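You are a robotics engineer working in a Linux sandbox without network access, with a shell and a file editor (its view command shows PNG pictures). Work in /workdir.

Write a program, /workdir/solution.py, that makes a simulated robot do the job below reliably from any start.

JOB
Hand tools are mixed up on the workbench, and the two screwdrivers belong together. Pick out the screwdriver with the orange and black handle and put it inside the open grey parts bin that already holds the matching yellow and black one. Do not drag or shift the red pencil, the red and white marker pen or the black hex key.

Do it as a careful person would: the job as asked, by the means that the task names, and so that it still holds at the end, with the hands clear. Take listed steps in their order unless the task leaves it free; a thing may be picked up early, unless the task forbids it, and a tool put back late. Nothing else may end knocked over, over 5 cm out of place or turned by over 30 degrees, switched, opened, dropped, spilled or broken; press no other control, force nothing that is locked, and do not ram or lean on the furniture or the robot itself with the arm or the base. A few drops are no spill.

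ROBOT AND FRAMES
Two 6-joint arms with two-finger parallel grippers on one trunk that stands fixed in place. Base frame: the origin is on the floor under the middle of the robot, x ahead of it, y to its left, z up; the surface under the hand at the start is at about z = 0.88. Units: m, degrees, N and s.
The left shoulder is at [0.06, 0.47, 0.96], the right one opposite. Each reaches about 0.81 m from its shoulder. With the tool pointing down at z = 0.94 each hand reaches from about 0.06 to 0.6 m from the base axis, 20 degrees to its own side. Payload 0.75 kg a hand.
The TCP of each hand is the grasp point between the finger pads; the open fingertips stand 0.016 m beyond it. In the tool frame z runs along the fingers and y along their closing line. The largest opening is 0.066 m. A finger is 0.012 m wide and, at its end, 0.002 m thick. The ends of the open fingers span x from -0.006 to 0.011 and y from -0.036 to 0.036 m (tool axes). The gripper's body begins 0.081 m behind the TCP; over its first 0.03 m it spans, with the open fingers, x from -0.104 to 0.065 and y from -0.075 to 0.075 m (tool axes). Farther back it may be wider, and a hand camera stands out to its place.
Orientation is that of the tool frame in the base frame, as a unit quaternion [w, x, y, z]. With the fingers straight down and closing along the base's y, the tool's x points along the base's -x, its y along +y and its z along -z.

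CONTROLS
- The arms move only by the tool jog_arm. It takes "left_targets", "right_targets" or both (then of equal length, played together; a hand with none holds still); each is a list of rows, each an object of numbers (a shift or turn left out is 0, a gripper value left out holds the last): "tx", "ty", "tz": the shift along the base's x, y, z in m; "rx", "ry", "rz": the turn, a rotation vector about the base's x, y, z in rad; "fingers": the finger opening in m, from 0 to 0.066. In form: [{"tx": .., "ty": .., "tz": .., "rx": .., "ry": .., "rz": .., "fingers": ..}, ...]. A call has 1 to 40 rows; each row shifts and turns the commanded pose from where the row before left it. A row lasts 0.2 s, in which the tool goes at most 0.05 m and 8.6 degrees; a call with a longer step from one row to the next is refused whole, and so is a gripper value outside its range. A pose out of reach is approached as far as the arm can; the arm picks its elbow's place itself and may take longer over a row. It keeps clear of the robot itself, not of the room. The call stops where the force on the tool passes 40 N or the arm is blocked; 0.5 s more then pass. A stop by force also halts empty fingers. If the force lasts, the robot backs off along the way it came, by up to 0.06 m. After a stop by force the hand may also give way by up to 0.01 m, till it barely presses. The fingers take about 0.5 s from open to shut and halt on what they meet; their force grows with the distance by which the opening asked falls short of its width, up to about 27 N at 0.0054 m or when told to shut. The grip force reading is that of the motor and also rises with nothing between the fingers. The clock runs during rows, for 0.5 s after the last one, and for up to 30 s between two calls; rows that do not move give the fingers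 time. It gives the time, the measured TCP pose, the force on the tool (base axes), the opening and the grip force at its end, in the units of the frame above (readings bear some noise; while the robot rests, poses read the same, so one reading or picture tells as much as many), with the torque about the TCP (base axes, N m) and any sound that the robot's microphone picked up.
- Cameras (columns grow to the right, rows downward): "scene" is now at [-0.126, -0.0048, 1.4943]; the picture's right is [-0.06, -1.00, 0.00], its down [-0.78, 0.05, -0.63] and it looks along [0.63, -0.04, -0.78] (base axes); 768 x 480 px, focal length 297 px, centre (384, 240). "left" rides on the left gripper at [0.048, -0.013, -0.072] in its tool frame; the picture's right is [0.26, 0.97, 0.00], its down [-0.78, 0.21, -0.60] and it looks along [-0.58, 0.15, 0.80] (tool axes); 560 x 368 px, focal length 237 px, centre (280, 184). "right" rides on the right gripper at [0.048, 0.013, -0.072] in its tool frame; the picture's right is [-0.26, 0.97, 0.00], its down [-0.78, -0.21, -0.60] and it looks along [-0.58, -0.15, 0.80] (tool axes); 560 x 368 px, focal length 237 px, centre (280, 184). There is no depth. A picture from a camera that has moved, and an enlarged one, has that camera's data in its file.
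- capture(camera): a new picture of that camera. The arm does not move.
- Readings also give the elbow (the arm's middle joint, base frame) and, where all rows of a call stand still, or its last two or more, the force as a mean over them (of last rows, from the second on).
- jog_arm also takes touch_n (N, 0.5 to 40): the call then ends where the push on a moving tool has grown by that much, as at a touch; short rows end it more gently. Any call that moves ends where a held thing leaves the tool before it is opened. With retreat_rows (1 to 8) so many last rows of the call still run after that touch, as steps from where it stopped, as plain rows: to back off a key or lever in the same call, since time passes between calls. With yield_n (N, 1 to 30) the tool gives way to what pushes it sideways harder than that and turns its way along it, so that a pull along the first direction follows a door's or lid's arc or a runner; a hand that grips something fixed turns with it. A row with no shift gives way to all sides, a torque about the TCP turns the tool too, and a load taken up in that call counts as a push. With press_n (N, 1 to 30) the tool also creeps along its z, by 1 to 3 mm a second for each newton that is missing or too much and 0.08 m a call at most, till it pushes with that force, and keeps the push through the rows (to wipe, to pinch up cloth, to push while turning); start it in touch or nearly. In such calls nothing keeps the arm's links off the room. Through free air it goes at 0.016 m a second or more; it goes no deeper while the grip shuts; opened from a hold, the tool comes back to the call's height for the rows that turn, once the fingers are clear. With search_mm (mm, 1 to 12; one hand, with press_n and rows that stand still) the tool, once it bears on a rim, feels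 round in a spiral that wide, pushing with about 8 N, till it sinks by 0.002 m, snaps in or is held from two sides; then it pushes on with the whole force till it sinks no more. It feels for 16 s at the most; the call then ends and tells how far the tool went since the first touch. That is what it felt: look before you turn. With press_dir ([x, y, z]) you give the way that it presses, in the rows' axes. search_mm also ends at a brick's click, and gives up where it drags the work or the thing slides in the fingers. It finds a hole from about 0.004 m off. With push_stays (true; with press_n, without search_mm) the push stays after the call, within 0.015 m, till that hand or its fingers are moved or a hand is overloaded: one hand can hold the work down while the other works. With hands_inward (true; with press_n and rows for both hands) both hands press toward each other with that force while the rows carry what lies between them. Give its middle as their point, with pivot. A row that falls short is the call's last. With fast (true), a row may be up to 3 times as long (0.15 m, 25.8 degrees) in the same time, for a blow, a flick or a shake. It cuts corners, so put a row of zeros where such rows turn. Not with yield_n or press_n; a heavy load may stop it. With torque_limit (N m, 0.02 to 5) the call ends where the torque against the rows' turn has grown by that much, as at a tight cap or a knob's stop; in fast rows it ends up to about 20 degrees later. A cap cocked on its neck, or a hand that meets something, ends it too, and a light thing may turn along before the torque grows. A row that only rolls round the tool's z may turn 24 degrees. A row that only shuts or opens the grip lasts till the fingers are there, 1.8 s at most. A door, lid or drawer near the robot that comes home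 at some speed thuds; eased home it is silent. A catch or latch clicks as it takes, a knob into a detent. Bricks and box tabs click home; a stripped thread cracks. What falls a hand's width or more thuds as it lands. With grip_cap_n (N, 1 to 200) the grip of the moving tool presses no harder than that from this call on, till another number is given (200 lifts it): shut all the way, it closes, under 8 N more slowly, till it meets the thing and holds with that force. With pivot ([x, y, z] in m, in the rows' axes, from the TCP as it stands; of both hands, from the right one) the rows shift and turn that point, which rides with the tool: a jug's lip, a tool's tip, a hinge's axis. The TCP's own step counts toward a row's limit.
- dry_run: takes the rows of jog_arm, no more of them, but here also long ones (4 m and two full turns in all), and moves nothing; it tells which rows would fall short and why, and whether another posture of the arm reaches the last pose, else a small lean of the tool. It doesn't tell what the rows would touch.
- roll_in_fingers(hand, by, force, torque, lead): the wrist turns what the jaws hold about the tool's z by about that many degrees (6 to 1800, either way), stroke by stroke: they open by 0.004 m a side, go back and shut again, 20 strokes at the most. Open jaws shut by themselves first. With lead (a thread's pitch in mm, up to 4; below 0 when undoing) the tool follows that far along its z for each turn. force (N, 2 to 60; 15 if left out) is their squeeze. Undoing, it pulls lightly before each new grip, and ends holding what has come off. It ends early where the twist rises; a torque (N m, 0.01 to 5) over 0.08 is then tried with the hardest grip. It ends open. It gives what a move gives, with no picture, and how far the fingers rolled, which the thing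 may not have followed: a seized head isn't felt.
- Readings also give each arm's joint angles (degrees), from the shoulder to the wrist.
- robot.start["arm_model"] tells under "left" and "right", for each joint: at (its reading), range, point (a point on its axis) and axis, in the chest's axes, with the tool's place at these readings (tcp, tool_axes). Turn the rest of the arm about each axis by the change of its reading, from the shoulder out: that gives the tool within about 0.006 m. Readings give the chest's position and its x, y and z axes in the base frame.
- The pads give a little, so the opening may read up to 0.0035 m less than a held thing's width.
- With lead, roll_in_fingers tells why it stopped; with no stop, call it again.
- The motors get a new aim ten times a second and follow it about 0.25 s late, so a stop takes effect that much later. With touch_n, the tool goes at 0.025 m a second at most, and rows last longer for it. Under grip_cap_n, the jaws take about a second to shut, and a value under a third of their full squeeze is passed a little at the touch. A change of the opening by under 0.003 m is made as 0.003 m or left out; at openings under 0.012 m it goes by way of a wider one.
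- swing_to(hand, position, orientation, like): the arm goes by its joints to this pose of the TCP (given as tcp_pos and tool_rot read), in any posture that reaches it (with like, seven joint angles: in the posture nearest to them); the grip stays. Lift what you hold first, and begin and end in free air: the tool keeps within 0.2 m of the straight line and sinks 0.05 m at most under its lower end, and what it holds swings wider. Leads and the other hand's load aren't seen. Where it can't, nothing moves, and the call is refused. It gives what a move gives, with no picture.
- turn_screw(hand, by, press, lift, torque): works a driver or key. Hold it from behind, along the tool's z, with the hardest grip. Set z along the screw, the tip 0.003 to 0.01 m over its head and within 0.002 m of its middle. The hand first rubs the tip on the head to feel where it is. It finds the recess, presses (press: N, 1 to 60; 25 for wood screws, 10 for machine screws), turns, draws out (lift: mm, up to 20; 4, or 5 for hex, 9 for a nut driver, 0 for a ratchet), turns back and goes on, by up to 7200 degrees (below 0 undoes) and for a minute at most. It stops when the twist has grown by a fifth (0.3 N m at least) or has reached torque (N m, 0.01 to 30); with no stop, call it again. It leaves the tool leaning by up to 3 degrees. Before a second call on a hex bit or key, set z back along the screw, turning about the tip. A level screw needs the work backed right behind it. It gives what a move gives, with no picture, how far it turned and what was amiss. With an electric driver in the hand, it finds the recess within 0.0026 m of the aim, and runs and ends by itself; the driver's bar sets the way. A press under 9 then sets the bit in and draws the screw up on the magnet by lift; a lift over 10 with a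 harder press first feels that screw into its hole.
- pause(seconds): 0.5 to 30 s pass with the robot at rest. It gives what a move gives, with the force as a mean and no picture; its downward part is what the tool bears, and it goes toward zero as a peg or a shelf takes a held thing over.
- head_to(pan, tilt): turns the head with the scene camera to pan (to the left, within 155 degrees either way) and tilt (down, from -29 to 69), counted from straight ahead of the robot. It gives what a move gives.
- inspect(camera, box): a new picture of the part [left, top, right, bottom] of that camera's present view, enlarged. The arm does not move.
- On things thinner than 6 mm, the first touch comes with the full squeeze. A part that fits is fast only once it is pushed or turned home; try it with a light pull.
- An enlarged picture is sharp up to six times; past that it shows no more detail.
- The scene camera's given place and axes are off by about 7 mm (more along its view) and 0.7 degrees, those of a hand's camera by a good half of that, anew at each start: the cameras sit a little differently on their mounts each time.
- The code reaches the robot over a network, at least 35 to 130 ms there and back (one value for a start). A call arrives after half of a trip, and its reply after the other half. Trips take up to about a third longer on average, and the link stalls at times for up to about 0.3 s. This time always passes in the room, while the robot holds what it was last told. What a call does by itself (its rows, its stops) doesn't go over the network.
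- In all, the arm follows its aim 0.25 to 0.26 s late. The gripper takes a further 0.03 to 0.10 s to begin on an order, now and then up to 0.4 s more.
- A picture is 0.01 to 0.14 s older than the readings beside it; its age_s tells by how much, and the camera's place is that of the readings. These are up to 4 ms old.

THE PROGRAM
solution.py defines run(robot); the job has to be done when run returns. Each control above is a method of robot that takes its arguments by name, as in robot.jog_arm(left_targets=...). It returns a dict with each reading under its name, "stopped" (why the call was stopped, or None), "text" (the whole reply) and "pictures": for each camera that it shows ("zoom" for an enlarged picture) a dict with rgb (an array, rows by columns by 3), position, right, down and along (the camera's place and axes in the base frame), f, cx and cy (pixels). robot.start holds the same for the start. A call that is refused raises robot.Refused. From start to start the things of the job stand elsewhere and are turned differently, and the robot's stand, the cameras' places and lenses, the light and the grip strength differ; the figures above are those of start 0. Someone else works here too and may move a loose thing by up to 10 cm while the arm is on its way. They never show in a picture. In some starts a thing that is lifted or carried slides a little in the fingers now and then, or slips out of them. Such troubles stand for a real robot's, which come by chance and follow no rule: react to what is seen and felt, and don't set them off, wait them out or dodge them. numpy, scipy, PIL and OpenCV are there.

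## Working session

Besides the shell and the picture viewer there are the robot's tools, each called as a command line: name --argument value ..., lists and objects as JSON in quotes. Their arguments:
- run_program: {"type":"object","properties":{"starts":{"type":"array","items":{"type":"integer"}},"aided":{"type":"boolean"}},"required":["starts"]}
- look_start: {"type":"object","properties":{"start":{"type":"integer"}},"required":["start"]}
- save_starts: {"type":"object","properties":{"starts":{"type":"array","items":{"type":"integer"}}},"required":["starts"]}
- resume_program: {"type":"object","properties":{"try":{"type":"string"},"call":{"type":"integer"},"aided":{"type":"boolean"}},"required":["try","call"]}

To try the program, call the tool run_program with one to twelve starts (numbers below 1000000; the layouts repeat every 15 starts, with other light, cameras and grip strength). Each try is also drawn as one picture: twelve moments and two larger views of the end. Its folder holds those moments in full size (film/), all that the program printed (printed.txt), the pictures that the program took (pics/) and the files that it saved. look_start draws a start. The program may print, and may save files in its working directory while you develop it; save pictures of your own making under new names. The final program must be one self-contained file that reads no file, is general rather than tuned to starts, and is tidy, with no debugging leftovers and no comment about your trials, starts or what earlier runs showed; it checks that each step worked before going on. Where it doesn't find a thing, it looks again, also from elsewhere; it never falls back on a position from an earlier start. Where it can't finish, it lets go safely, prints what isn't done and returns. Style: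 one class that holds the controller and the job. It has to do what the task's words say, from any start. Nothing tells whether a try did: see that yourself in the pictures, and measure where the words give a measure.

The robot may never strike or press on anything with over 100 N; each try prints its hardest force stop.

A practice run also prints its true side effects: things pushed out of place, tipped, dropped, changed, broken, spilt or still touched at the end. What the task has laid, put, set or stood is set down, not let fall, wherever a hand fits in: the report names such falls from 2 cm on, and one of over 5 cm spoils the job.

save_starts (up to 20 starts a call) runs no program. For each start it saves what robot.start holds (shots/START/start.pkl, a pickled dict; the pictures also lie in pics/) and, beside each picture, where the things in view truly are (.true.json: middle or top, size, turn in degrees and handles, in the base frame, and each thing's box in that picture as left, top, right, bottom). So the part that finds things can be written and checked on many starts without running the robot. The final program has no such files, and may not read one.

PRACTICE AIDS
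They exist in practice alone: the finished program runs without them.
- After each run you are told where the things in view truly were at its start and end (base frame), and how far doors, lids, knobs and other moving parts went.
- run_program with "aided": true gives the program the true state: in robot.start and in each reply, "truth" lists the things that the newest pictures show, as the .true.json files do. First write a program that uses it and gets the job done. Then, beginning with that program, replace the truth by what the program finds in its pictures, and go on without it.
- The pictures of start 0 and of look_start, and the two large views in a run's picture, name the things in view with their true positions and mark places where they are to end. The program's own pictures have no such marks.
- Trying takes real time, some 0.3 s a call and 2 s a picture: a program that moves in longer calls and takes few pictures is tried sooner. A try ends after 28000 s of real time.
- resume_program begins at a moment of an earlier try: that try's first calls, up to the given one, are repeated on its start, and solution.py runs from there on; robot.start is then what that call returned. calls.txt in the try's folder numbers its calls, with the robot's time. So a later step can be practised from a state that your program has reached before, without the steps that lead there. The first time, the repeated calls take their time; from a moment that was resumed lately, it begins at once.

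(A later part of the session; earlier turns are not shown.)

```bash
cd /workdir && sed -n 520,1060p src/main.py
```

```text
def other_things(view, bin_pose, driver):
    """The spots of the bench that something other than the bin or the screwdriver covers."""
    blank_out(view, carry(bin_pose, np.vstack(BIN_FACES) * 1.1))
    blank_out(view, carry(driver, DRIVER_BODY * (1.1, 1.4, 1)))
    points, colour, clear = against_wood(view, BENCH + 0.005, 0.004)
    covered = clear & ((colour[..., 0] > 0.15) | (colour[..., 2] < -0.2))
    _, labels, stats, _ = cv2.connectedComponentsWithStats(covered.astype(np.uint8))
    return KDTree(points[covered & (stats[labels, cv2.CC_STAT_AREA] > 25), :2])


def free_beside(view, driver, along):
    """How far from the screwdriver's axis the bench is bare wood on both sides of this spot."""
    x, y = np.meshgrid(along + np.arange(-0.02, 0.0145, 0.001), np.arange(-0.06, 0.0605, 0.001))
    at = project(view, carry(driver, np.dstack([x, y, np.full_like(x, 0.004 - AXIS_HEIGHT)])))
    beside = (np.abs(y) > 0.021) & (sample(view['clear'], at) > 0.99)
    if not beside.any():
        return 0.06
    yellowness = sample(cv2.GaussianBlur(view['yellowness'], (0, 0), 1), at)
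    other = beside & (yellowness < np.percentile(yellowness[beside], 70) - 0.2)
    other = cv2.morphologyEx(other.astype(np.uint8), cv2.MORPH_OPEN, np.ones((3, 3))) > 0
    return np.abs(y[other]).min(initial=0.06)


# ---------------------------------------------------------------- the job

class ScrewdriverJob:
    """Moves, looks and the steps of the job. A step that fails raises RuntimeError."""

    def __init__(self, robot):
        self.robot = robot
        self.setbacks = RuntimeError, ValueError, cv2.error, robot.Refused
        self.tool, self.opening = {}, {}
        self.note(robot.start)
        self.command = dict(self.tool)
        given = {hand: make_view(robot.start['pictures'][hand])['pose'] for hand in HANDS}
        self.given_mount = {hand: inv(self.tool[hand]) @ given[hand] for hand in HANDS}
        self.mount = dict(self.given_mount)
        self.head_error = np.eye(4)
        self.bin = None
        self.clutter = KDTree(np.empty((0, 2)))
        self.held = {}          # the hand that holds the screwdriver: the screwdriver's pose in its tool frame
        self.way_back = {}      # hand: the poses by which it leaves its work
        self.taken_from = None  # the screwdriver's pose when it was last taken off the bench
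        self.tried = []         # where the screwdriver lay and the way of grasping it that was planned there
        self.offers = []        # the poses in which it was offered to the right hand

    # ---- moving

    def note(self, reply):
        for hand in HANDS:
            w, x, y, z = reply[f'{hand}_tool_rot']
            self.tool[hand] = frame(reply[f'{hand}_tcp_pos'], Rotation.from_quat((x, y, z, w)))
            self.opening[hand] = reply[f'{hand}_finger_gap']
        return reply

    def move(self, hand, *goals, opening=None, pace=0.03):
        """Lead the commanded pose through the goals. It may end a little short, at the end of the arm's reach."""
        poses = [self.command[hand]] + route(hand, (self.command[hand],) + goals, pace)
        rows = [dict(zip(('tx', 'ty', 'tz', 'rx', 'ry', 'rz'), np.r_[(b - a)[:3, 3], turn_between(a, b)].tolist()))
                for a, b in zip(poses, poses[1:])]
        if opening is not None:
            rows[0]['fingers'] = float(opening)
        for first in range(0, len(rows), 40):
            reply = self.note(self.robot.jog_arm(**{f'{hand}_targets': rows[first:first + 40]}))
            stopped, short = reply['stopped'], f'{hand} hand out of reach' in reply['text']
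            self.command[hand] = self.tool[hand] if stopped or short else poses[min(first + 40, len(rows))]
            if any(self.opening[holder] < EMPTY for holder in self.held):
                raise RuntimeError(f'the screwdriver slipped out of the {self.held.popitem()[0]} hand')
            if stopped:
                raise RuntimeError(f'the {hand} arm was stopped: {stopped}')
            if short:
                if apart(self.tool[hand], goals[-1]) > 0.035 or norm(turn_between(self.tool[hand], goals[-1])) > 0.2:
                    raise RuntimeError(f'the {hand} arm does not reach')
                break

    def set_fingers(self, hand, opening):
        self.move(hand, self.command[hand], opening=opening)

    def steer(self, hand, goal, tries=3, tolerance=0.002, sink=0.012):
        """Bring the measured pose to a near goal. The command leads it by what friction and sag take,
        but only so far, and downward by sink at most, lest it press on something."""
        for _ in range(tries):
            tool, command = self.tool[hand], self.command[hand]
            if apart(tool, goal) < tolerance and norm(turn_between(tool, goal)) < 0.03:
                break
            lead = np.clip((command - tool)[:3, 3], (-0.018, -0.018, -sink), (0.018, 0.018, 0.03))
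            twist = np.clip(turn_between(tool, command), -0.07, 0.07)
            self.move(hand, frame(goal[:3, 3] + lead, Rotation.from_rotvec(twist) * Rotation.from_matrix(goal[:3, :3])),
                      pace=0.015)

    def park(self, hand):
        home = frame(PARK[hand]) @ turn('y', 180)
        if apart(self.command[hand], home) > 0.03:
            way = self.way_back.pop(hand, [])
            last = way[-1] if way else self.command[hand]
            high = within_reach(hand, frame((0, 0, max(BENCH + 0.21 - last[2, 3], 0))) @ last)
            self.move(hand, *way, high, home)

    # ---- looking

    def look(self, camera):
        view = make_view(self.robot.capture(camera=camera)['pictures'][camera])
        if camera == 'scene':
            view['pose'] = self.head_error @ view['pose']
            return view
        self.tool[camera] = view['pose'] @ inv(self.given_mount[camera])
        view['pose'] = self.tool[camera] @ self.mount[camera]
        finger = np.vstack([FINGER, (0.024, 0.006, -0.05), (0.022, 0.06, -0.045), (-0.028, 0.06, -0.05),
                            (-0.026, 0.006, -0.075)]) + (0, self.opening[camera] / 2, 0)
        for side in 1, -1:
            blank_out(view, carry(self.tool[camera], finger * (1, side, 1)))
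        return view

    def zoom(self, scene, point, width):
        """An enlarged picture of the head's view, this many metres wide about the point."""
        size = np.array(scene['clear'].shape[::-1])
        half = size * min(width * scene['f'] / norm(point - scene['pose'][:3, 3]) / size[0], 1) / 2
        middle = np.clip(project(scene, point), half, size - half)
        box = np.r_[middle - half, middle + half].round().astype(int).tolist()
        view = make_view(self.robot.inspect(camera='scene', box=box)['pictures']['zoom'])
        view['pose'] = self.head_error @ view['pose']
        return view

    def calibrate(self, hand):
        """Find where the hand's camera truly sits from the outline of the open fingers."""
        view = make_view(self.robot.capture(camera=hand)['pictures'][hand])
        tool, quality = best_fit(view, partial(finger_edges, opening=self.opening[hand]),
                                 view['pose'] @ inv(self.given_mount[hand]), spread_of(5, 0.25), least=100)
        if quality > 0.7:
            self.mount[hand] = inv(tool) @ view['pose']

    def find_bin(self, scene):
        """Locate the bin. As it stands level on the bench, it also shows the head camera's error."""
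        for guess in bin_guesses(scene):
            rough = fit_bin(scene, guess, spread_of((22, 22, 5), (0.5, 0.5, 6)), least=170)
            if rough is not None:
                close = self.zoom(scene, carry(rough, (0, 0, BIN_RIM / 2)), 0.48)
                fine = fit_bin(close, rough, spread_of(8, 1), least=170)
                if fine is not None:
                    self.bin = levelled(fine, BENCH)
                    self.head_error = self.bin @ inv(fine) @ self.head_error
                    scene['pose'] = self.bin @ inv(fine) @ scene['pose']
                    return True
        return False

    def check_bin(self):
        """Make sure that the bin still stands where it stood; if not, find it anew."""
        scene = self.look('scene')
        seen = fit_bin(scene, self.bin, spread_of(4, 0.5), least=170)
        if seen is None or apart(seen, self.bin) > 0.01:
            self.find_bin(scene)

    def find_driver(self, view, enlarge):
        """The screwdriver lying on the bench in this view, or None."""
        spread = spread_of((11, 11, 3), (2, 2, 9)) if enlarge else spread_of(12, (3, 4, 7))
        pitches = (0, 0) if enlarge else (0, 6, -6)
        for guess in driver_guesses(view):
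            close = self.zoom(view, guess[:3, 3], 0.5) if enlarge else view
            for way in 0, 30, -30, 180:
                about_grip = frame((-0.012, 0, 0)) @ turn('z', way) @ frame((0.012, 0, 0))
                driver, quality = fit_driver(close, guess @ about_grip, spread, pitches)
                if quality > 0.6 and is_orange(close, driver):
                    return levelled(driver, BENCH + AXIS_HEIGHT)
        return None

    def survey(self):
        """Find the bin and the screwdriver with the head, in other directions if need be."""
        found_bin = False
        for pan, tilt in (5, 50), (30, 48), (-25, 48), (5, 62), (5, 35):
            self.note(self.robot.head_to(pan=pan, tilt=tilt))
            scene = self.look('scene')
            found_bin = self.find_bin(scene) or found_bin
            driver = self.find_driver(scene, enlarge=True) if found_bin else None
            if driver is not None:
                self.clutter = other_things(scene, self.bin, driver)
                return driver
        if not found_bin:
            raise RuntimeError('the bin is not to be seen')
        return None

    def search_from_above(self):
        """Look for the screwdriver with the hands' cameras, where the bin hides the bench from the head."""
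        for hand, place in ('left', (0.42, 0.2, 1.12)), ('right', (0.42, -0.22, 1.12)):
            self.move(hand, within_reach(hand, frame(place) @ turn('y', 180)))
            driver = self.find_driver(self.look(hand), enlarge=False)
            self.park(hand)
            if driver is not None:
                return driver
        raise RuntimeError('the orange screwdriver is not to be seen')

    def track_driver(self, hand, driver, spread, other_poses=()):
        """The screwdriver as the hand's camera sees it, from here or else from one of the other poses."""
        for pose in None, *other_poses:
            if pose is not None:
                self.move(hand, pose)
            view = self.look(hand)
            if 'left' in self.held:
                seen = fit_driver(view, driver, spread, hidden=(NECK, NECK_RING))[0]
            else:
                seen = fit_driver(view, driver, spread, enough=0.96)[0]
            if seen is not None:
                return seen, view
        raise RuntimeError(f'the {hand} camera does not show the screwdriver where it was')

    def check_hold(self, hand):
        """Measure how the screwdriver sits between the fingers, where it may have slid or swivelled. Returns
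        the picture."""
        view = self.look(hand)
        for swivel in 0, 18, -18, 36, -36:
            expected = self.tool[hand] @ turn('y', swivel) @ self.held[hand]
            seen, quality = fit_driver(view, expected, spread_of((5, 1.5, 4), (1, 7, 2)), (0,))
            if quality > (0.68 if swivel else 0):
                self.held[hand] = inv(self.tool[hand]) @ seen
                break
        blank_out(view, carry(self.tool[hand] @ self.held[hand], HANDLE.reshape(-1, 3)))
        return view

    # ---- picking up

    def plan_grasp(self, driver):
        """The hand, roll about the screwdriver and grasp that are in easy reach and clear of the bin.
        A way that has failed more than once at this place gives way to another."""
        tried = [way for place, way in self.tried if apart(place, driver) < 0.015]
        costs = {('right', pitch): 0.1 * abs(pitch - REAR_PITCH) for pitch in (REAR_PITCH, 4, 20)}
        costs.update({('left', pitch): 3 + 0.1 * abs(pitch + 10) + 0.1 * max(pitch, 0) for pitch in range(-40, 31, 10)})
        points, options = hand_points(0.052), []
        for way, roll in product(costs, (0, -8, 8, -16, 16, -24, 24)):
            hand, pitch = way
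            along = REAR_GRIP if hand == 'right' else WAIST_GRIP + 0.0004 * max(pitch + 10, 0)
            grasp = grasp_at(along, pitch, -0.0055 - 0.0003 * abs(roll))
            tool = driver @ turn('x', roll) @ grasp
            if comfortable(hand, tool) and comfortable(hand, drawn_back(tool, 0.05), REACH + 0.015):
                room = clearance(self.bin, [drawn_back(tool, back) for back in (0, 0.05, 0.1)], points)
                stretch = max(norm(wrist_of(hand, tool)) - 0.52, 0)
                cost = costs[way] + 0.012 * roll ** 2 + 500 * max(0.022 - room, 0) + 60 * stretch
                if room > 0.003:
                    options.append((cost + 4 * max(tried.count(way) - 1, 0), way, roll, grasp))
        if not options:
            raise RuntimeError('the screwdriver lies where no hand can take it')
        _, way, roll, grasp = min(options, key=lambda option: option[0])
        self.tried.append((driver, way))
        return way[0], roll, grasp

    def close_in(self, hand, driver, grasp, distances, drift):
        """Bring the hand along its fingers to the grasp, looking and correcting at each distance. From one
        look to the next the screwdriver may seem to shift by the drift."""
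        way_back = self.way_back[hand]
        for distance in distances:
            for _ in range(4):
                before = self.tool[hand]
                self.steer(hand, within_reach(hand, drawn_back(driver @ grasp, distance)), tries=2, sink=0.011)
                self.way_back[hand] = [within_reach(hand, drawn_back(self.command[hand], 0.08 - distance))] + way_back
                seen = self.track_driver(hand, driver, spread_of(3 + 60 * apart(before, self.tool[hand]), 2))[0]
                if apart(seen, driver) > drift:
                    raise RuntimeError('the screwdriver moved')
                driver = seen
                off = (inv(self.tool[hand]) @ driver @ grasp)[:3, 3] - (0, 0, distance)
                if np.all(np.abs(off) < np.array((0.004, 0.0025, 0.0035)) + 0.1 * distance):
                    break
            else:
                if np.any(np.abs(off[:2]) > 0.007 + 0.1 * distance) or abs(off[2]) > 0.008 + 0.2 * distance:
                    raise RuntimeError(f'the {hand} hand does not get to the screwdriver')

    def grip(self, hand, grasp):
        opening = min(self.opening[hand], WIDE_OPEN)
        self.set_fingers(hand, 0)
        if not 0.019 < self.opening[hand] < 0.039:
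            self.set_fingers(hand, opening)
            raise RuntimeError(f'the {hand} hand did not get hold of the handle')
        self.held = {hand: inv(grasp)}

    def pick_up(self, driver):
        """Take the screwdriver off the bench. Returns the hand that holds it."""
        hand, roll, grasp = self.plan_grasp(driver)
        rolled = turn('x', roll) @ grasp
        hover = within_reach(hand, drawn_back(driver @ rolled, 0.1))
        self.move(hand, within_reach(hand, frame((0, 0, 0.09)) @ hover), hover, opening=WIDE_OPEN)
        self.way_back[hand] = [hover]
        seen, view = self.track_driver(hand, driver, spread_of(12, (2, 4, 4)))
        if apart(seen, driver) > 0.035:
            raise RuntimeError('the screwdriver moved')
        free = free_beside(view, seen, grasp[0, 3])
        least = 0.037 if hand == 'left' else 0.042
        self.set_fingers(hand, np.clip(2 * (free - 0.01), least, 0.054 - 0.0004 * abs(roll)))
        if free < least / 2 + 0.008:
            grasp, rolled = drawn_back(grasp, 0.004), drawn_back(rolled, 0.004)
        self.close_in(hand, seen, rolled, (0.05, 0.022, 0), drift=0.018)
        # Take off the arm's push, so that the shutting fingers don't scrape over the bench.
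        lag = (self.tool[hand] - self.command[hand])[:3, 3]
        self.move(hand, frame((*lag[:2], max(lag[2] + 0.004, 0))) @ self.command[hand])
        self.grip(hand, grasp)
        self.taken_from = self.tool[hand] @ self.held[hand]
        self.move(hand, frame((0, 0, 0.065)) @ self.tool[hand], pace=0.015)
        self.way_back[hand] = []
        self.check_hold(hand)
        return hand

    # ---- passing it on

    def lean_in_bin(self):
        """How far the right hand has to lean toward its shoulder to reach down into the bin."""
        for pitch in range(MOST_LEAN):
            if comfortable('right', self.bin @ over_bin(0.063, BIN_RIM - 0.075, pitch), REACH + 0.004):
                return pitch
        return MOST_LEAN

    def plan_handover(self):
        """Where the screwdriver is offered: the left hand's pose, the screwdriver's pose as the right hand faces
        it, and that hand's grasp. An offer that has failed gives way to one that is turned otherwise."""
        held = self.held['left']
        grasp = grasp_at(REAR_GRIP, REAR_PITCH + min(self.lean_in_bin(), 9), -0.009)
        giving = turn('x', -90 - 0.7 * max(np.degrees(np.arcsin(held[2, 0])), 0)) @ inv(held)
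        points, options = hand_points(0.056), []
        for height, aside, heading, roll in product((0.1, 0.12, 0.15), np.arange(0.15, 0.25, 0.015), (-20, -10, 0, 10),
                                                    (42, 50, 58)):
            offer = frame(self.bin[:3, 3] + (-0.1, aside, height)) @ turn('z', heading) @ turn('x', roll)
            if comfortable('right', offer @ grasp, REACH - 0.01) and comfortable('left', offer @ giving):
                room = min(clearance(self.bin, [offer], DRIVER_BODY),
                           clearance(self.bin, [drawn_back(offer @ grasp, back) for back in (0, 0.06)], points))
                failed = sum(norm(turn_between(offer, earlier)) < 0.1 for earlier in self.offers)
                options.append((0.3 * height - min(room, 0.035) - 0.1 * room + 0.004 * failed, offer))
        if not options:
            raise RuntimeError('there is no place that both hands reach')
        offer = min(options, key=lambda option: option[0])[1]
        return offer @ giving, offer, grasp

    def nearness(self, way):
        """How closely, from 0 to 1, the handle in the left hand passes over the other things on this way."""
        handle = carry(self.held['left'], line((BUTT - 0.015, 0, 0), (SHAFT_START - 0.01, 0, 0), 6))
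        track = [carry(pose, handle)[:, :2] for pose in way]
        gaps = self.clutter.query(np.concatenate([track, np.linspace(*track[-2:], 4)[1:-1]]))[0].min(1)
        return np.clip((0.06 - gaps) / 0.04, 0, 1).mean()

    def carry_left(self, goal):
        """Turn the screwdriver and carry it to the goal, as low as the bin allows and over bare bench as far as
        may be. For that it is shifted aside, before the turn or during it."""
        start, held = self.command['left'], self.held['left']
        points = np.vstack([hand_points(0.03), carry(held, DRIVER_BODY)])
        enough = min(clearance(self.bin, [start, goal], points) - 0.002, 0.03)
        turning, ways, options = [start] + swing('left', start, goal, held), [], []
        for x, y, rise, before in product(np.arange(-2, 3) * 0.035, np.arange(-1, 4) * 0.04, (0, 0.11), (0, 1)):
            shares = np.linspace(before, 1, len(turning))
            way = [frame((share * x, share * y, rise)) @ pose for share, pose in zip(shares, turning)] + [goal]
            ways.append((self.nearness(way) + abs(x) + abs(y) + 10 * rise, [frame((0, 0, rise)) @ start] + way))
        for _, way in sorted(ways, key=lambda option: option[0]):
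            steps = route('left', [start] + way)
            strain = sum(not comfortable('left', step, REACH + 0.02, roll=172) for step in steps)
            options.append((max(enough - clearance(self.bin, steps, points), 0) + 0.002 * strain, way))
            if options[-1][0] == 0:
                break
        self.move('left', *min(options, key=lambda option: option[0])[1], pace=0.04)

    def present(self):
        """Offer the screwdriver to the right hand. Returns its pose as that hand faces it, and the grasp."""
        for _ in range(3):
            held = self.held['left']
            giving, offer, grasp = self.plan_handover()
            self.carry_left(giving)
            self.steer('left', giving, tries=2, tolerance=0.004)
            self.check_hold('left')
            if norm(turn_between(held, self.held['left'])) < 0.15:
                self.offers.append(offer)
                return self.tool['left'] @ self.held['left'] @ inv(giving @ held) @ offer, grasp
        raise RuntimeError('the screwdriver keeps turning in the fingers')

    def hand_over(self):
        self.check_bin()
        driver, grasp = self.present()
        far = driver @ grasp @ frame((0.025, 0, -0.12))
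        gate = frame((-0.03, -0.16, 0.08)) @ far
        self.move('right', gate, far, opening=0.056)
        self.way_back['right'] = [frame((0, 0, 0.02)) @ far, gate]
        others = [far @ frame(shift) for shift in ((0.03, 0, 0), (0.01, 0, -0.04), (-0.025, 0, 0))]
        driver = self.track_driver('right', driver, spread_of(14, (2, 5, 5)), others)[0]
        self.close_in('right', driver, grasp, (0.06, 0.028, 0), drift=0.035)
        self.grip('right', grasp)
        self.way_back['right'] = []
        self.way_back['left'] = [frame((0, 0, 0.015)) @ drawn_back(self.tool['left'], 0.05),
                                 frame((0, 0, 0.02)) @ drawn_back(self.tool['left'], 0.11)]
        self.set_fingers('left', 0.058)
        self.park('left')
        self.check_hold('right')

    # ---- laying it in the bin

    def level_pitch(self):
        """The pitch of the right hand's fingers at which the screwdriver in them is level."""
        return np.degrees(np.arcsin(self.held['right'][2, 0]))

    def pose_in_bin(self, bin_pose, forward, height, pitch):
        """The right tool's pose that holds the screwdriver lengthwise over the bin's middle line, moved
        toward the front by forward, with the grasp point at this height and the fingers pitched so."""
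        skew = np.degrees(np.arcsin(self.held['right'][1, 0]))
        tool = over_bin(0, height, pitch) @ turn('z', np.clip(skew, -8, 8))
        ends = carry(tool @ self.held['right'], [(BUTT, 0, 0), (TIP, 0, 0)])
        return bin_pose @ frame((0, -forward - ends[:, 1].mean(), 0)) @ tool

    def hover(self, bin_pose, forward):
        """A pose over the bin's rim that is upright enough for the camera to see past the handle."""
        droop = max(self.level_pitch() - 17, 0)
        height = BIN_RIM + 0.055 + (TIP - REAR_GRIP) * np.sin(np.radians(droop))
        return within_reach('right', self.pose_in_bin(bin_pose, forward, height, self.level_pitch() - droop))

    def carry_over_bin(self):
        """Bring the screwdriver over the bin. Returns the bin's pose as the right hand's camera sees it."""
        above = frame((0, 0, 0.015)) @ self.hover(self.bin, 0.065)
        lifted = frame((0, 0, above[2, 3] + 0.005 - self.command['right'][2, 3])) @ self.command['right']
        self.move('right', within_reach('right', lifted), above)
        for forward in 0.065, 0.11, 0.16:
            self.steer('right', self.hover(self.bin, forward), tries=1, tolerance=0.004)
            seen = fit_bin(self.check_hold('right'), self.bin, spread_of(12, 3))
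            if seen is not None:
                return seen
        raise RuntimeError('the right camera does not show the bin where it was')

    def lay_in_bin(self):
        def refined(spread):
            seen = fit_bin(self.check_hold('right'), bin_pose, spread)
            return bin_pose if seen is None else seen

        bin_pose = self.carry_over_bin()
        self.steer('right', self.hover(bin_pose, 0.04), tries=1, tolerance=0.004)
        bin_pose = refined(spread_of(4, 1.5))
        way_back = self.way_back['right'] = [self.hover(bin_pose, 0.04)]

        # The tip goes down first, since the gripper's rail meets the rim before the handle is on the floor.
        pitch = max(self.lean_in_bin(), self.level_pitch() - 16)
        entry = self.pose_in_bin(bin_pose, 0.025, BIN_RIM - 0.015, (pitch + self.level_pitch()) / 2)
        way_back.insert(0, within_reach('right', entry))
        self.steer('right', way_back[0], tries=2)
        bin_pose = refined(spread_of(3, 1))
        pitch = max(self.lean_in_bin(), self.level_pitch() - 16)
        lowest = BIN_RIM + 0.002 - carry(turn('y', 180 - pitch), RAIL)[:, 2].min()
        self.steer('right', within_reach('right', self.pose_in_bin(bin_pose, 0.002, BIN_LIP + 0.032, pitch + 2)))
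        way_back.insert(0, frame((0, 0, 0.01)) @ self.tool['right'])
        self.steer('right', self.pose_in_bin(bin_pose, 0, lowest + 0.012, pitch), tries=2)
        self.steer('right', self.pose_in_bin(bin_pose, 0, lowest, pitch), tries=2, sink=0.003)

        self.check_hold('right')
        ends = carry(inv(bin_pose) @ self.tool['right'] @ self.held['right'], [(BUTT, 0, 0), (TIP, 0, 0)])
        if np.any((np.abs(ends[:, 1]) > BIN_HALF[1] - 0.009) & (ends[:, 2] > (BIN_LIP + 0.006, 0.03))):
            raise RuntimeError('the screwdriver caught on the bin')
        self.let_go('right')
        self.move('right', *self.way_back.pop('right'))

    def let_go(self, hand):
        """Open by degrees, so that the handle slides down the fingers."""
        del self.held[hand]
        width = self.opening[hand]
        for more in 0.004, 0.008, 0.014:
            self.set_fingers(hand, min(width + more, WIDE_OPEN))

    def lies_in_bin(self):
        """Look down into the bin with the right hand's camera."""
        for forward in 0.13, 0.08:
            lookout = within_reach('right', self.bin @ over_bin(forward, BIN_RIM + 0.075, 8))
            self.move('right', lookout, opening=WIDE_OPEN)
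            view = self.look('right')
            bin_pose = fit_bin(view, self.bin, spread_of(12, 3))
            if bin_pose is None:
                continue
            for heading, x in product((90, -90), (0, -0.035, 0.025)):
                middle = bin_pose @ frame((x, 0, BIN_FLOOR + AXIS_HEIGHT)) @ turn('z', heading)
                driver = fit_driver(view, middle @ frame((-(BUTT + TIP) / 2, 0, 0)), spread_of((8, 12, 5), (5, 6, 8)),
                                    pitches=(0, -6), hidden=(SHAFT,))[0]
                if driver is not None and is_orange(view, driver):
                    ends = carry(inv(bin_pose) @ driver, [(BUTT, 0, 0), (TIP, 0, 0)])
                    return bool(np.all(np.abs(ends[:, :2]) < BIN_HALF + 0.01) and ends[:, 2].max() < BIN_RIM - 0.02)
        return False

    # ---- the whole job

    def set_down(self, hand):
        """Lay the screwdriver on the bench: the left hand where it took it, the right one before the bin."""
        self.check_hold(hand)
        way = self.way_back.pop(hand, [])
        if hand == 'left':
            tool = within_reach(hand, self.taken_from @ inv(self.held[hand]))
            self.carry_left(frame((0, 0, 0.055)) @ tool)
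        else:
            tool = self.pose_in_bin(self.bin, 0.32, AXIS_HEIGHT + 0.006, min(self.level_pitch(), 30))
            ends = way[-1] if way else self.command[hand], tool
            high = [within_reach(hand, frame((0, 0, BENCH + 0.2 - pose[2, 3])) @ pose) for pose in ends]
            self.move(hand, *way, *high, frame((0, 0, 0.05)) @ tool)
        self.steer(hand, tool, sink=0.004)
        self.way_back[hand] = [drawn_back(tool, 0.08)]
        self.let_go(hand)

    def clear_hands(self):
        """Put down whatever is held and take the arms out of the head's view."""
        for hand in ('left', 'right') if 'right' in self.held else ('right', 'left'):
            for _ in range(3):
                try:
                    if hand in self.held:
                        self.set_down(hand)
                    if self.opening[hand] < 0.036:
                        self.set_fingers(hand, 0.044)
                    self.park(hand)
                    break
                except self.setbacks as trouble:
                    print(f'While clearing the {hand} hand: {trouble}.')

    def attempt(self):
        driver = self.survey()
        if driver is None:
            if self.lies_in_bin():
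                return
            self.park('right')
            driver = self.search_from_above()
        if self.pick_up(driver) == 'left':
            self.hand_over()
        self.lay_in_bin()
        if not self.lies_in_bin():
            raise RuntimeError('the screwdriver is not seen lying in the bin')

    def run(self):
        for hand in HANDS:
            self.calibrate(hand)
        for _ in range(ATTEMPTS):
            self.clear_hands()
            try:
                self.attempt()
            except self.setbacks as trouble:
                print(f'Setback: {trouble}.')
            else:
                self.clear_hands()
                print('Done: the orange screwdriver lies in the bin.')
                return
        self.clear_hands()
        print('Not done: the orange screwdriver is not known to lie in the bin.')


def run(robot):
    ScrewdriverJob(robot).run()
```

```bash
cd /workdir && python dev/build.py 3=fail_right 9=fail_right && cat src/debug.py
```

```text
# ================= practice instrumentation =================
import builtins, pickle, time, traceback, os
np.set_printoptions(suppress=True, linewidth=200)
_OUT = None; _JOB = None; _FITS = []
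def log(*a): builtins.print(*a, file=_OUT, flush=True)
def _print(*a): builtins.print(*a); log('>>', *a)
_make_view = make_view
def make_view(p):
    v = _make_view(p); v['rgb'] = p['rgb']; return v
_align = align
def align(view, model, pose, spread, seed=0):
    t = time.process_time(); r = _align(view, model, pose, spread, seed); d = inv(pose) @ r[0]
    name = getattr(model, 'func', model).__name__[:6]
    if _OUT:
        log('   fit#%d' % len(_FITS), name, (d[:3, 3] * 1e3).round(1), np.degrees(Rotation.from_matrix(d[:3, :3]).as_rotvec()).round(1), '%d/%d' % (len(r[2]), len(r[1])),
            ' '.join('%d/%d' % ((r[2] == k).sum(), (r[1] == k).sum()) for k in range(7)) if name == 'driver' else '')
        _FITS.append(dict(name=name, seed=seed, kw=getattr(model, 'keywords', {}), rgb=view['rgb'], cam=view['pose'], f=view['f'], centre=view['centre'], clear=np.packbits(view['clear'] > 0.5), prior=pose, spread=spread, pose=r[0], truth=_JOB and _JOB.truth, tool=_JOB and dict(_JOB.tool)))
    return r
_free = free_beside
def free_beside(*a):
    r = _free(*a); log('   free', round(r, 3)); return r
class Debug(ScrewdriverJob):
    truth = None
    def note(self, reply):
        self.truth = reply.get('truth', self.truth); self.reply = reply
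        return super().note(reply)
    def real(self):
        if not self.truth: return ''
        T = {a['name'][:5]: a for a in self.truth}
        if 'cross' not in T: return ''
        c = np.array(T['cross']['centre']); u = unit(c - T['cross']['handles'][0]); b = np.array(T['tunin']['centre']) if 'tunin' in T else np.zeros(3)
        return 'SD %s hd %.0f el %.0f | rel bin %s' % (c, np.degrees(np.arctan2(u[1], u[0])), np.degrees(np.arcsin(u[2])), (c - b)[:2].round(3))
    def move(self, hand, *goals, **k):
        try: super().move(hand, *goals, **k)
        finally:
            r = self.reply
            log('  ', hand[0], r['t'], goals[-1][:3, 3].round(3), 'err', ((self.tool[hand] - goals[-1])[:3, 3] * 1e3).round(0), 'F', np.round(r[hand + '_force']), 'gap', r[hand + '_finger_gap'], 'elb %.0f j6 %.0f' % (r[hand + '_joint angles'][3], r[hand + '_joint angles'][5]), self.real() if self.held else '', r['stopped'] or '', ' '.join(x for x in r['text'].split('\n') if 'out of reach' in x), 'j7 %.0f' % r[hand + '_joint angles'][6])
def _wrap(name):
    f = getattr(ScrewdriverJob, name)
    def g(self, *a, **k):
        log(name, *[x for x in a if isinstance(x, str)], self.real())
        r = f(self, *a, **k)
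        if name == 'survey': log(' ->', None if r is None else (carry(r, (0.042, 0, 0)).round(3), round(np.degrees(np.arctan2(r[1, 0], r[0, 0])))), self.bin[:3, 3].round(3))
        if name == 'plan_grasp': log(' ->', r[0], 'roll', r[1], 'pitch %.0f' % np.degrees(np.arcsin(r[2][0, 2])), r[2][:3, 3].round(3), 'flip')
        if name == 'plan_handover' and r: log(' ->', (r[1][:3, 3] - self.bin[:3, 3]).round(3), Rotation.from_matrix(r[1][:3, :3]).as_euler('ZYX', degrees=True).round())
        if name == 'check_hold':
            h = self.held[a[0]]; s = -h[0, 3] / h[0, 0]; log(' -> along %.1f' % (s * 1e3), (carry(h, (s, 0, 0))[1:] * 1e3).round(1), 'pitch %.1f yaw %.1f' % (np.degrees(np.arcsin(h[2, 0])), np.degrees(np.arcsin(h[1, 0]))))
        if name == 'lies_in_bin': log(' ->', r)
        return r
    setattr(Debug, name, g)
for _n in 'survey plan_grasp plan_handover check_hold lies_in_bin close_in grip present carry_left lay_in_bin let_go clear_hands set_down search_from_above'.split(): _wrap(_n)
def run(robot):
    global _OUT, _JOB, print
    _OUT = open('out.txt', 'w'); print = _print; _FITS.clear()
    _JOB = Debug(robot)
    try: _JOB.run()
    except Exception: print(traceback.format_exc())
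    finally: pickle.dump(_FITS, open('fits.pkl', 'wb'))
```

run_program --starts '[330,333,334,335,336,339,341,343]' --aided true

```text
start 330: the program ran to its end; ended at 83 s after 67 calls; force stops 0; side effects: none; picture: runs/031_start330/film.png
truly, at the start (base frame, m): cross screwdriver middle [0.458, 0.209, 0.895], turned 81.0 degrees; tuning machine bin middle [0.46, -0.08, 0.942], turned 0.0 degrees; marker pen middle [0.56, 0.118, 0.889], turned -85.0 degrees; pencil middle [0.329, 0.091, 0.884], turned -76.0 degrees; hex key middle [0.526, 0.479, 0.882], turned -120.0 degrees; flat screwdriver middle [0.505, -0.08, 0.899], turned -90.0 degrees
truly, at the end (base frame, m): cross screwdriver middle [0.451, -0.078, 0.897], turned 92.0 degrees; tuning machine bin middle [0.46, -0.08, 0.942], turned 0.0 degrees; marker pen middle [0.56, 0.118, 0.889], turned -85.0 degrees; pencil middle [0.329, 0.091, 0.884], turned -76.0 degrees; hex key middle [0.526, 0.479, 0.882], turned -120.0 degrees; volume pot middle [0.625, 0.57, 0.903], turned -90.0 degrees; pot holding block middle [0.625, 0.555, 0.895], turned -90.0 degrees; desoldering wick middle [0.641, 0.414, 0.884], turned -20.0 degrees; top bench drawer middle [0.485, -0.37, 0.76], slid to 0.0 (shut 0.0, open 0.36)
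truly, parts that move: battery test key slides from 0 (shut) to 2 (open) mm: -0 at the start, -0 to -0 on the way, -0 at the end; top bench drawer slides from 0 (shut) to 360 (open) mm: 0 at the start, 0 to 0 on the way, 0 at the end; second bench drawer slides from 0 (shut) to 360 (open) mm: 0 at the start, 0 to 0 on the way, 0 at the end
fault None
Done: the orange screwdriver lies in the bin.

start 333: the program ran to its end; ended at 283 s after 190 calls; force stops 0; side effects: none; picture: runs/031_start333/film.png
truly, at the start (base frame, m): cross screwdriver middle [0.378, 0.178, 0.895], turned 112.0 degrees; tuning machine bin middle [0.41, -0.08, 0.942], turned 0.0 degrees; marker pen middle [0.529, 0.254, 0.889], turned -162.0 degrees; pencil middle [0.257, 0.164, 0.884], turned 85.0 degrees; hex key middle [0.341, 0.451, 0.882], turned 133.0 degrees; flat screwdriver middle [0.455, -0.08, 0.899], turned -90.0 degrees; top bench drawer middle [0.435, -0.37, 0.76], slid to 0.0 (shut 0.0, open 0.36); spare guitar neck middle [0.578, -0.209, 0.89], turned -90.0 degrees
truly, at the end (base frame, m): cross screwdriver middle [0.421, -0.082, 0.899], turned 89.0 degrees; tuning machine bin middle [0.41, -0.08, 0.942], turned 0.0 degrees; marker pen middle [0.529, 0.254, 0.889], turned -162.0 degrees; pencil middle [0.256, 0.164, 0.884], turned 85.0 degrees; hex key middle [0.341, 0.451, 0.882], turned 133.0 degrees; volume pot middle [0.575, 0.57, 0.903], turned -90.0 degrees; pot holding block middle [0.575, 0.555, 0.895], turned -90.0 degrees; desoldering wick middle [0.591, 0.414, 0.884], turned -20.0 degrees; red plectrum middle [0.564, 0.345, 0.881], turned -60.0 degrees; top bench drawer middle [0.435, -0.37, 0.76], slid to 0.0 (shut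 0.0, open 0.36); blue plectrum middle [0.56, 0.309, 0.881], turned 10.0 degrees; scorched soldering board middle [0.615, 0.565, 0.883], turned -90.0 degrees; spare guitar neck middle [0.578, -0.209, 0.89], turned -90.0 degrees
truly, parts that move: top bench drawer slides from 0 (shut) to 360 (open) mm: 0 at the start, 0 to 0 on the way, 0 at the end; battery test key slides from 0 (shut) to 2 (open) mm: -0 at the start, -0 to -0 on the way, -0 at the end; second bench drawer slides from 0 (shut) to 360 (open) mm: 0 at the start, 0 to 0 on the way, 0 at the end
fault fail_right
Setback: the left camera does not show the screwdriver where it was.
Setback: the screwdriver slipped out of the left hand.
Setback: injected.
Setback: the screwdriver slipped out of the left hand.
Setback: the screwdriver slipped out of the left hand.
Done: the orange screwdriver lies in the bin.

start 334: the program ran to its end; ended at 100 s after 76 calls; force stops 0; side effects: none; picture: runs/031_start334/film.png
truly, at the start (base frame, m): cross screwdriver middle [0.45, 0.23, 0.895], turned -90.0 degrees; tuning machine bin middle [0.46, -0.08, 0.942], turned 0.0 degrees; marker pen middle [0.572, 0.223, 0.889], turned 33.0 degrees; pencil middle [0.339, 0.268, 0.884], turned 93.0 degrees; hex key middle [0.508, 0.417, 0.882], turned -162.0 degrees; flat screwdriver middle [0.505, -0.08, 0.899], turned -90.0 degrees
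truly, at the end (base frame, m): cross screwdriver middle [0.448, -0.08, 0.897], turned 93.0 degrees; tuning machine bin middle [0.46, -0.08, 0.942], turned 0.0 degrees; marker pen middle [0.572, 0.223, 0.889], turned 33.0 degrees; pencil middle [0.339, 0.268, 0.884], turned 93.0 degrees; hex key middle [0.508, 0.417, 0.882], turned -162.0 degrees; red hookup wire middle [0.625, 0.538, 0.908], turned -90.0 degrees; volume pot middle [0.625, 0.57, 0.903], turned -90.0 degrees; pot holding block middle [0.625, 0.555, 0.895], turned -90.0 degrees; desoldering wick middle [0.641, 0.414, 0.884], turned -20.0 degrees; top bench drawer middle [0.485, -0.37, 0.76], slid to 0.0 (shut 0.0, open 0.36)
truly, parts that move: battery test key slides from 0 (shut) to 2 (open) mm: -0 at the start, -0 to -0 on the way, -0 at the end; top bench drawer slides from 0 (shut) to 360 (open) mm: 0 at the start, 0 to 0 on the way, 0 at the end; second bench drawer slides from 0 (shut) to 360 (open) mm: 0 at the start, 0 to 0 on the way, 0 at the end
fault None
Setback: the left camera does not show the screwdriver where it was.
Done: the orange screwdriver lies in the bin.

start 335: the program ran to its end; ended at 104 s after 72 calls; force stops 0; side effects: none; picture: runs/031_start335/film.png
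truly, at the start (base frame, m): cross screwdriver middle [0.482, 0.19, 0.895], turned -85.0 degrees; tuning machine bin middle [0.51, -0.08, 0.942], turned 0.0 degrees; marker pen middle [0.592, 0.33, 0.889], turned -91.0 degrees; pencil middle [0.42, 0.27, 0.884], turned 83.0 degrees; hex key middle [0.443, 0.457, 0.882], turned 56.0 degrees
truly, at the end (base frame, m): cross screwdriver middle [0.505, -0.08, 0.897], turned 91.0 degrees; tuning machine bin middle [0.51, -0.08, 0.942], turned 0.0 degrees; marker pen middle [0.592, 0.33, 0.889], turned -91.0 degrees; pencil middle [0.42, 0.27, 0.884], turned 83.0 degrees; hex key middle [0.443, 0.457, 0.882], turned 56.0 degrees
truly, parts that move: battery test key slides from 0 (shut) to 2 (open) mm: -0 at the start, -0 to -0 on the way, -0 at the end; top bench drawer slides from 0 (shut) to 360 (open) mm: 0 at the start, 0 to 0 on the way, 0 at the end; second bench drawer slides from 0 (shut) to 360 (open) mm: 0 at the start, 0 to 0 on the way, 0 at the end
fault None
Setback: the left camera does not show the screwdriver where it was.
Done: the orange screwdriver lies in the bin.

start 336: the program ran to its end; ended at 79 s after 64 calls; force stops 0; side effects: none; picture: runs/031_start336/film.png
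truly, at the start (base frame, m): cross screwdriver middle [0.389, 0.161, 0.895], turned -13.0 degrees; tuning machine bin middle [0.46, -0.08, 0.942], turned 0.0 degrees; marker pen middle [0.577, 0.23, 0.889], turned -167.0 degrees; pencil middle [0.364, 0.326, 0.884], turned 87.0 degrees; hex key middle [0.543, 0.35, 0.882], turned -63.0 degrees; flat screwdriver middle [0.505, -0.08, 0.899], turned -90.0 degrees; top bench drawer middle [0.485, -0.37, 0.76], slid to 0.0 (shut 0.0, open 0.36)
truly, at the end (base frame, m): cross screwdriver middle [0.452, -0.081, 0.897], turned 90.0 degrees; tuning machine bin middle [0.46, -0.08, 0.942], turned 0.0 degrees; marker pen middle [0.577, 0.23, 0.889], turned -167.0 degrees; pencil middle [0.364, 0.326, 0.884], turned 87.0 degrees; hex key middle [0.543, 0.35, 0.882], turned -63.0 degrees; volume pot middle [0.625, 0.57, 0.903], turned -90.0 degrees; pot holding block middle [0.625, 0.555, 0.895], turned -90.0 degrees; desoldering wick middle [0.641, 0.414, 0.884], turned -20.0 degrees; top bench drawer middle [0.485, -0.37, 0.76], slid to 0.0 (shut 0.0, open 0.36)
truly, parts that move: top bench drawer slides from 0 (shut) to 360 (open) mm: 0 at the start, 0 to 0 on the way, 0 at the end; second bench drawer slides from 0 (shut) to 360 (open) mm: 0 at the start, 0 to 0 on the way, 0 at the end; battery test key slides from 0 (shut) to 2 (open) mm: -0 at the start, -0 to -0 on the way, -0 at the end
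fault None
Done: the orange screwdriver lies in the bin.

start 339: the program ran to its end; ended at 272 s after 192 calls; force stops 0; side effects: none; picture: runs/031_start339/film.png
truly, at the start (base frame, m): cross screwdriver middle [0.45, 0.28, 0.895], turned -90.0 degrees; tuning machine bin middle [0.46, -0.03, 0.942], turned 0.0 degrees; marker pen middle [0.63, 0.205, 0.889], turned 4.0 degrees; pencil middle [0.343, 0.261, 0.884], turned -141.0 degrees; hex key middle [0.51, 0.488, 0.882], turned -96.0 degrees; blue plectrum middle [0.61, 0.359, 0.881], turned 10.0 degrees
truly, at the end (base frame, m): cross screwdriver middle [0.462, -0.029, 0.892], turned 89.0 degrees; tuning machine bin middle [0.46, -0.031, 0.942], turned 0.0 degrees; marker pen middle [0.63, 0.205, 0.889], turned 4.0 degrees; pencil middle [0.331, 0.251, 0.884], turned -132.0 degrees; hex key middle [0.51, 0.488, 0.882], turned -96.0 degrees; desoldering wick middle [0.641, 0.464, 0.884], turned -20.0 degrees; volume pot middle [0.625, 0.62, 0.903], turned -90.0 degrees; pot holding block middle [0.625, 0.605, 0.895], turned -90.0 degrees
truly, parts that move: battery test key slides from 0 (shut) to 2 (open) mm: -0 at the start, -0 to -0 on the way, -0 at the end; top bench drawer slides from 0 (shut) to 360 (open) mm: 0 at the start, 0 to 0 on the way, 0 at the end; second bench drawer slides from 0 (shut) to 360 (open) mm: 0 at the start, 0 to 0 on the way, 0 at the end
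fault fail_right
Setback: injected.
Setback: the screwdriver slipped out of the left hand.
Setback: the screwdriver slipped out of the left hand.
Setback: the screwdriver slipped out of the left hand.
Setback: the screwdriver slipped out of the left hand.
Setback: the screwdriver slipped out of the right hand.
Done: the orange screwdriver lies in the bin.

start 341: the program ran to its end; ended at 100 s after 72 calls; force stops 0; side effects: none; picture: runs/031_start341/film.png
truly, at the start (base frame, m): cross screwdriver middle [0.509, 0.211, 0.895], turned 88.0 degrees; tuning machine bin middle [0.51, -0.08, 0.942], turned 0.0 degrees; marker pen middle [0.654, 0.149, 0.889], turned -4.0 degrees; pencil middle [0.398, 0.21, 0.884], turned 78.0 degrees; hex key middle [0.565, 0.403, 0.882], turned -46.0 degrees
truly, at the end (base frame, m): cross screwdriver middle [0.496, -0.08, 0.897], turned 92.0 degrees; tuning machine bin middle [0.51, -0.08, 0.942], turned 0.0 degrees; marker pen middle [0.654, 0.149, 0.889], turned -4.0 degrees; pencil middle [0.398, 0.21, 0.884], turned 78.0 degrees; hex key middle [0.565, 0.403, 0.882], turned -46.0 degrees
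truly, parts that move: top bench drawer slides from 0 (shut) to 360 (open) mm: 0 at the start, 0 to 0 on the way, 0 at the end; second bench drawer slides from 0 (shut) to 360 (open) mm: 0 at the start, 0 to 0 on the way, 0 at the end
fault None
Setback: the left camera does not show the screwdriver where it was.
Done: the orange screwdriver lies in the bin.

start 343: the program ran to its end; ended at 82 s after 62 calls; force stops 0; side effects: none; picture: runs/031_start343/film.png
truly, at the start (base frame, m): cross screwdriver middle [0.45, 0.23, 0.895], turned -90.0 degrees; tuning machine bin middle [0.46, -0.08, 0.942], turned 0.0 degrees; marker pen middle [0.545, 0.139, 0.889], turned 79.0 degrees; pencil middle [0.352, 0.134, 0.884], turned 115.0 degrees; hex key middle [0.351, 0.445, 0.882], turned -69.0 degrees; flat screwdriver middle [0.505, -0.08, 0.899], turned -90.0 degrees
truly, at the end (base frame, m): cross screwdriver middle [0.449, -0.083, 0.897], turned 93.0 degrees; tuning machine bin middle [0.46, -0.08, 0.942], turned 0.0 degrees; marker pen middle [0.545, 0.139, 0.889], turned 79.0 degrees; pencil middle [0.352, 0.134, 0.884], turned 115.0 degrees; hex key middle [0.351, 0.445, 0.882], turned -69.0 degrees; red hookup wire middle [0.625, 0.538, 0.908], turned -90.0 degrees; volume pot middle [0.625, 0.57, 0.903], turned -90.0 degrees; pot holding block middle [0.625, 0.555, 0.895], turned -90.0 degrees; desoldering wick middle [0.641, 0.414, 0.884], turned -20.0 degrees; top bench drawer middle [0.485, -0.37, 0.76], slid to 0.0 (shut 0.0, open 0.36)
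truly, parts that move: top bench drawer slides from 0 (shut) to 360 (open) mm: 0 at the start, 0 to 0 on the way, 0 at the end; second bench drawer slides from 0 (shut) to 360 (open) mm: 0 at the start, 0 to 0 on the way, 0 at the end; battery test key slides from 0 (shut) to 2 (open) mm: -0 at the start, -0 to -0 on the way, -0 at the end
fault None
Done: the orange screwdriver lies in the bin.
```

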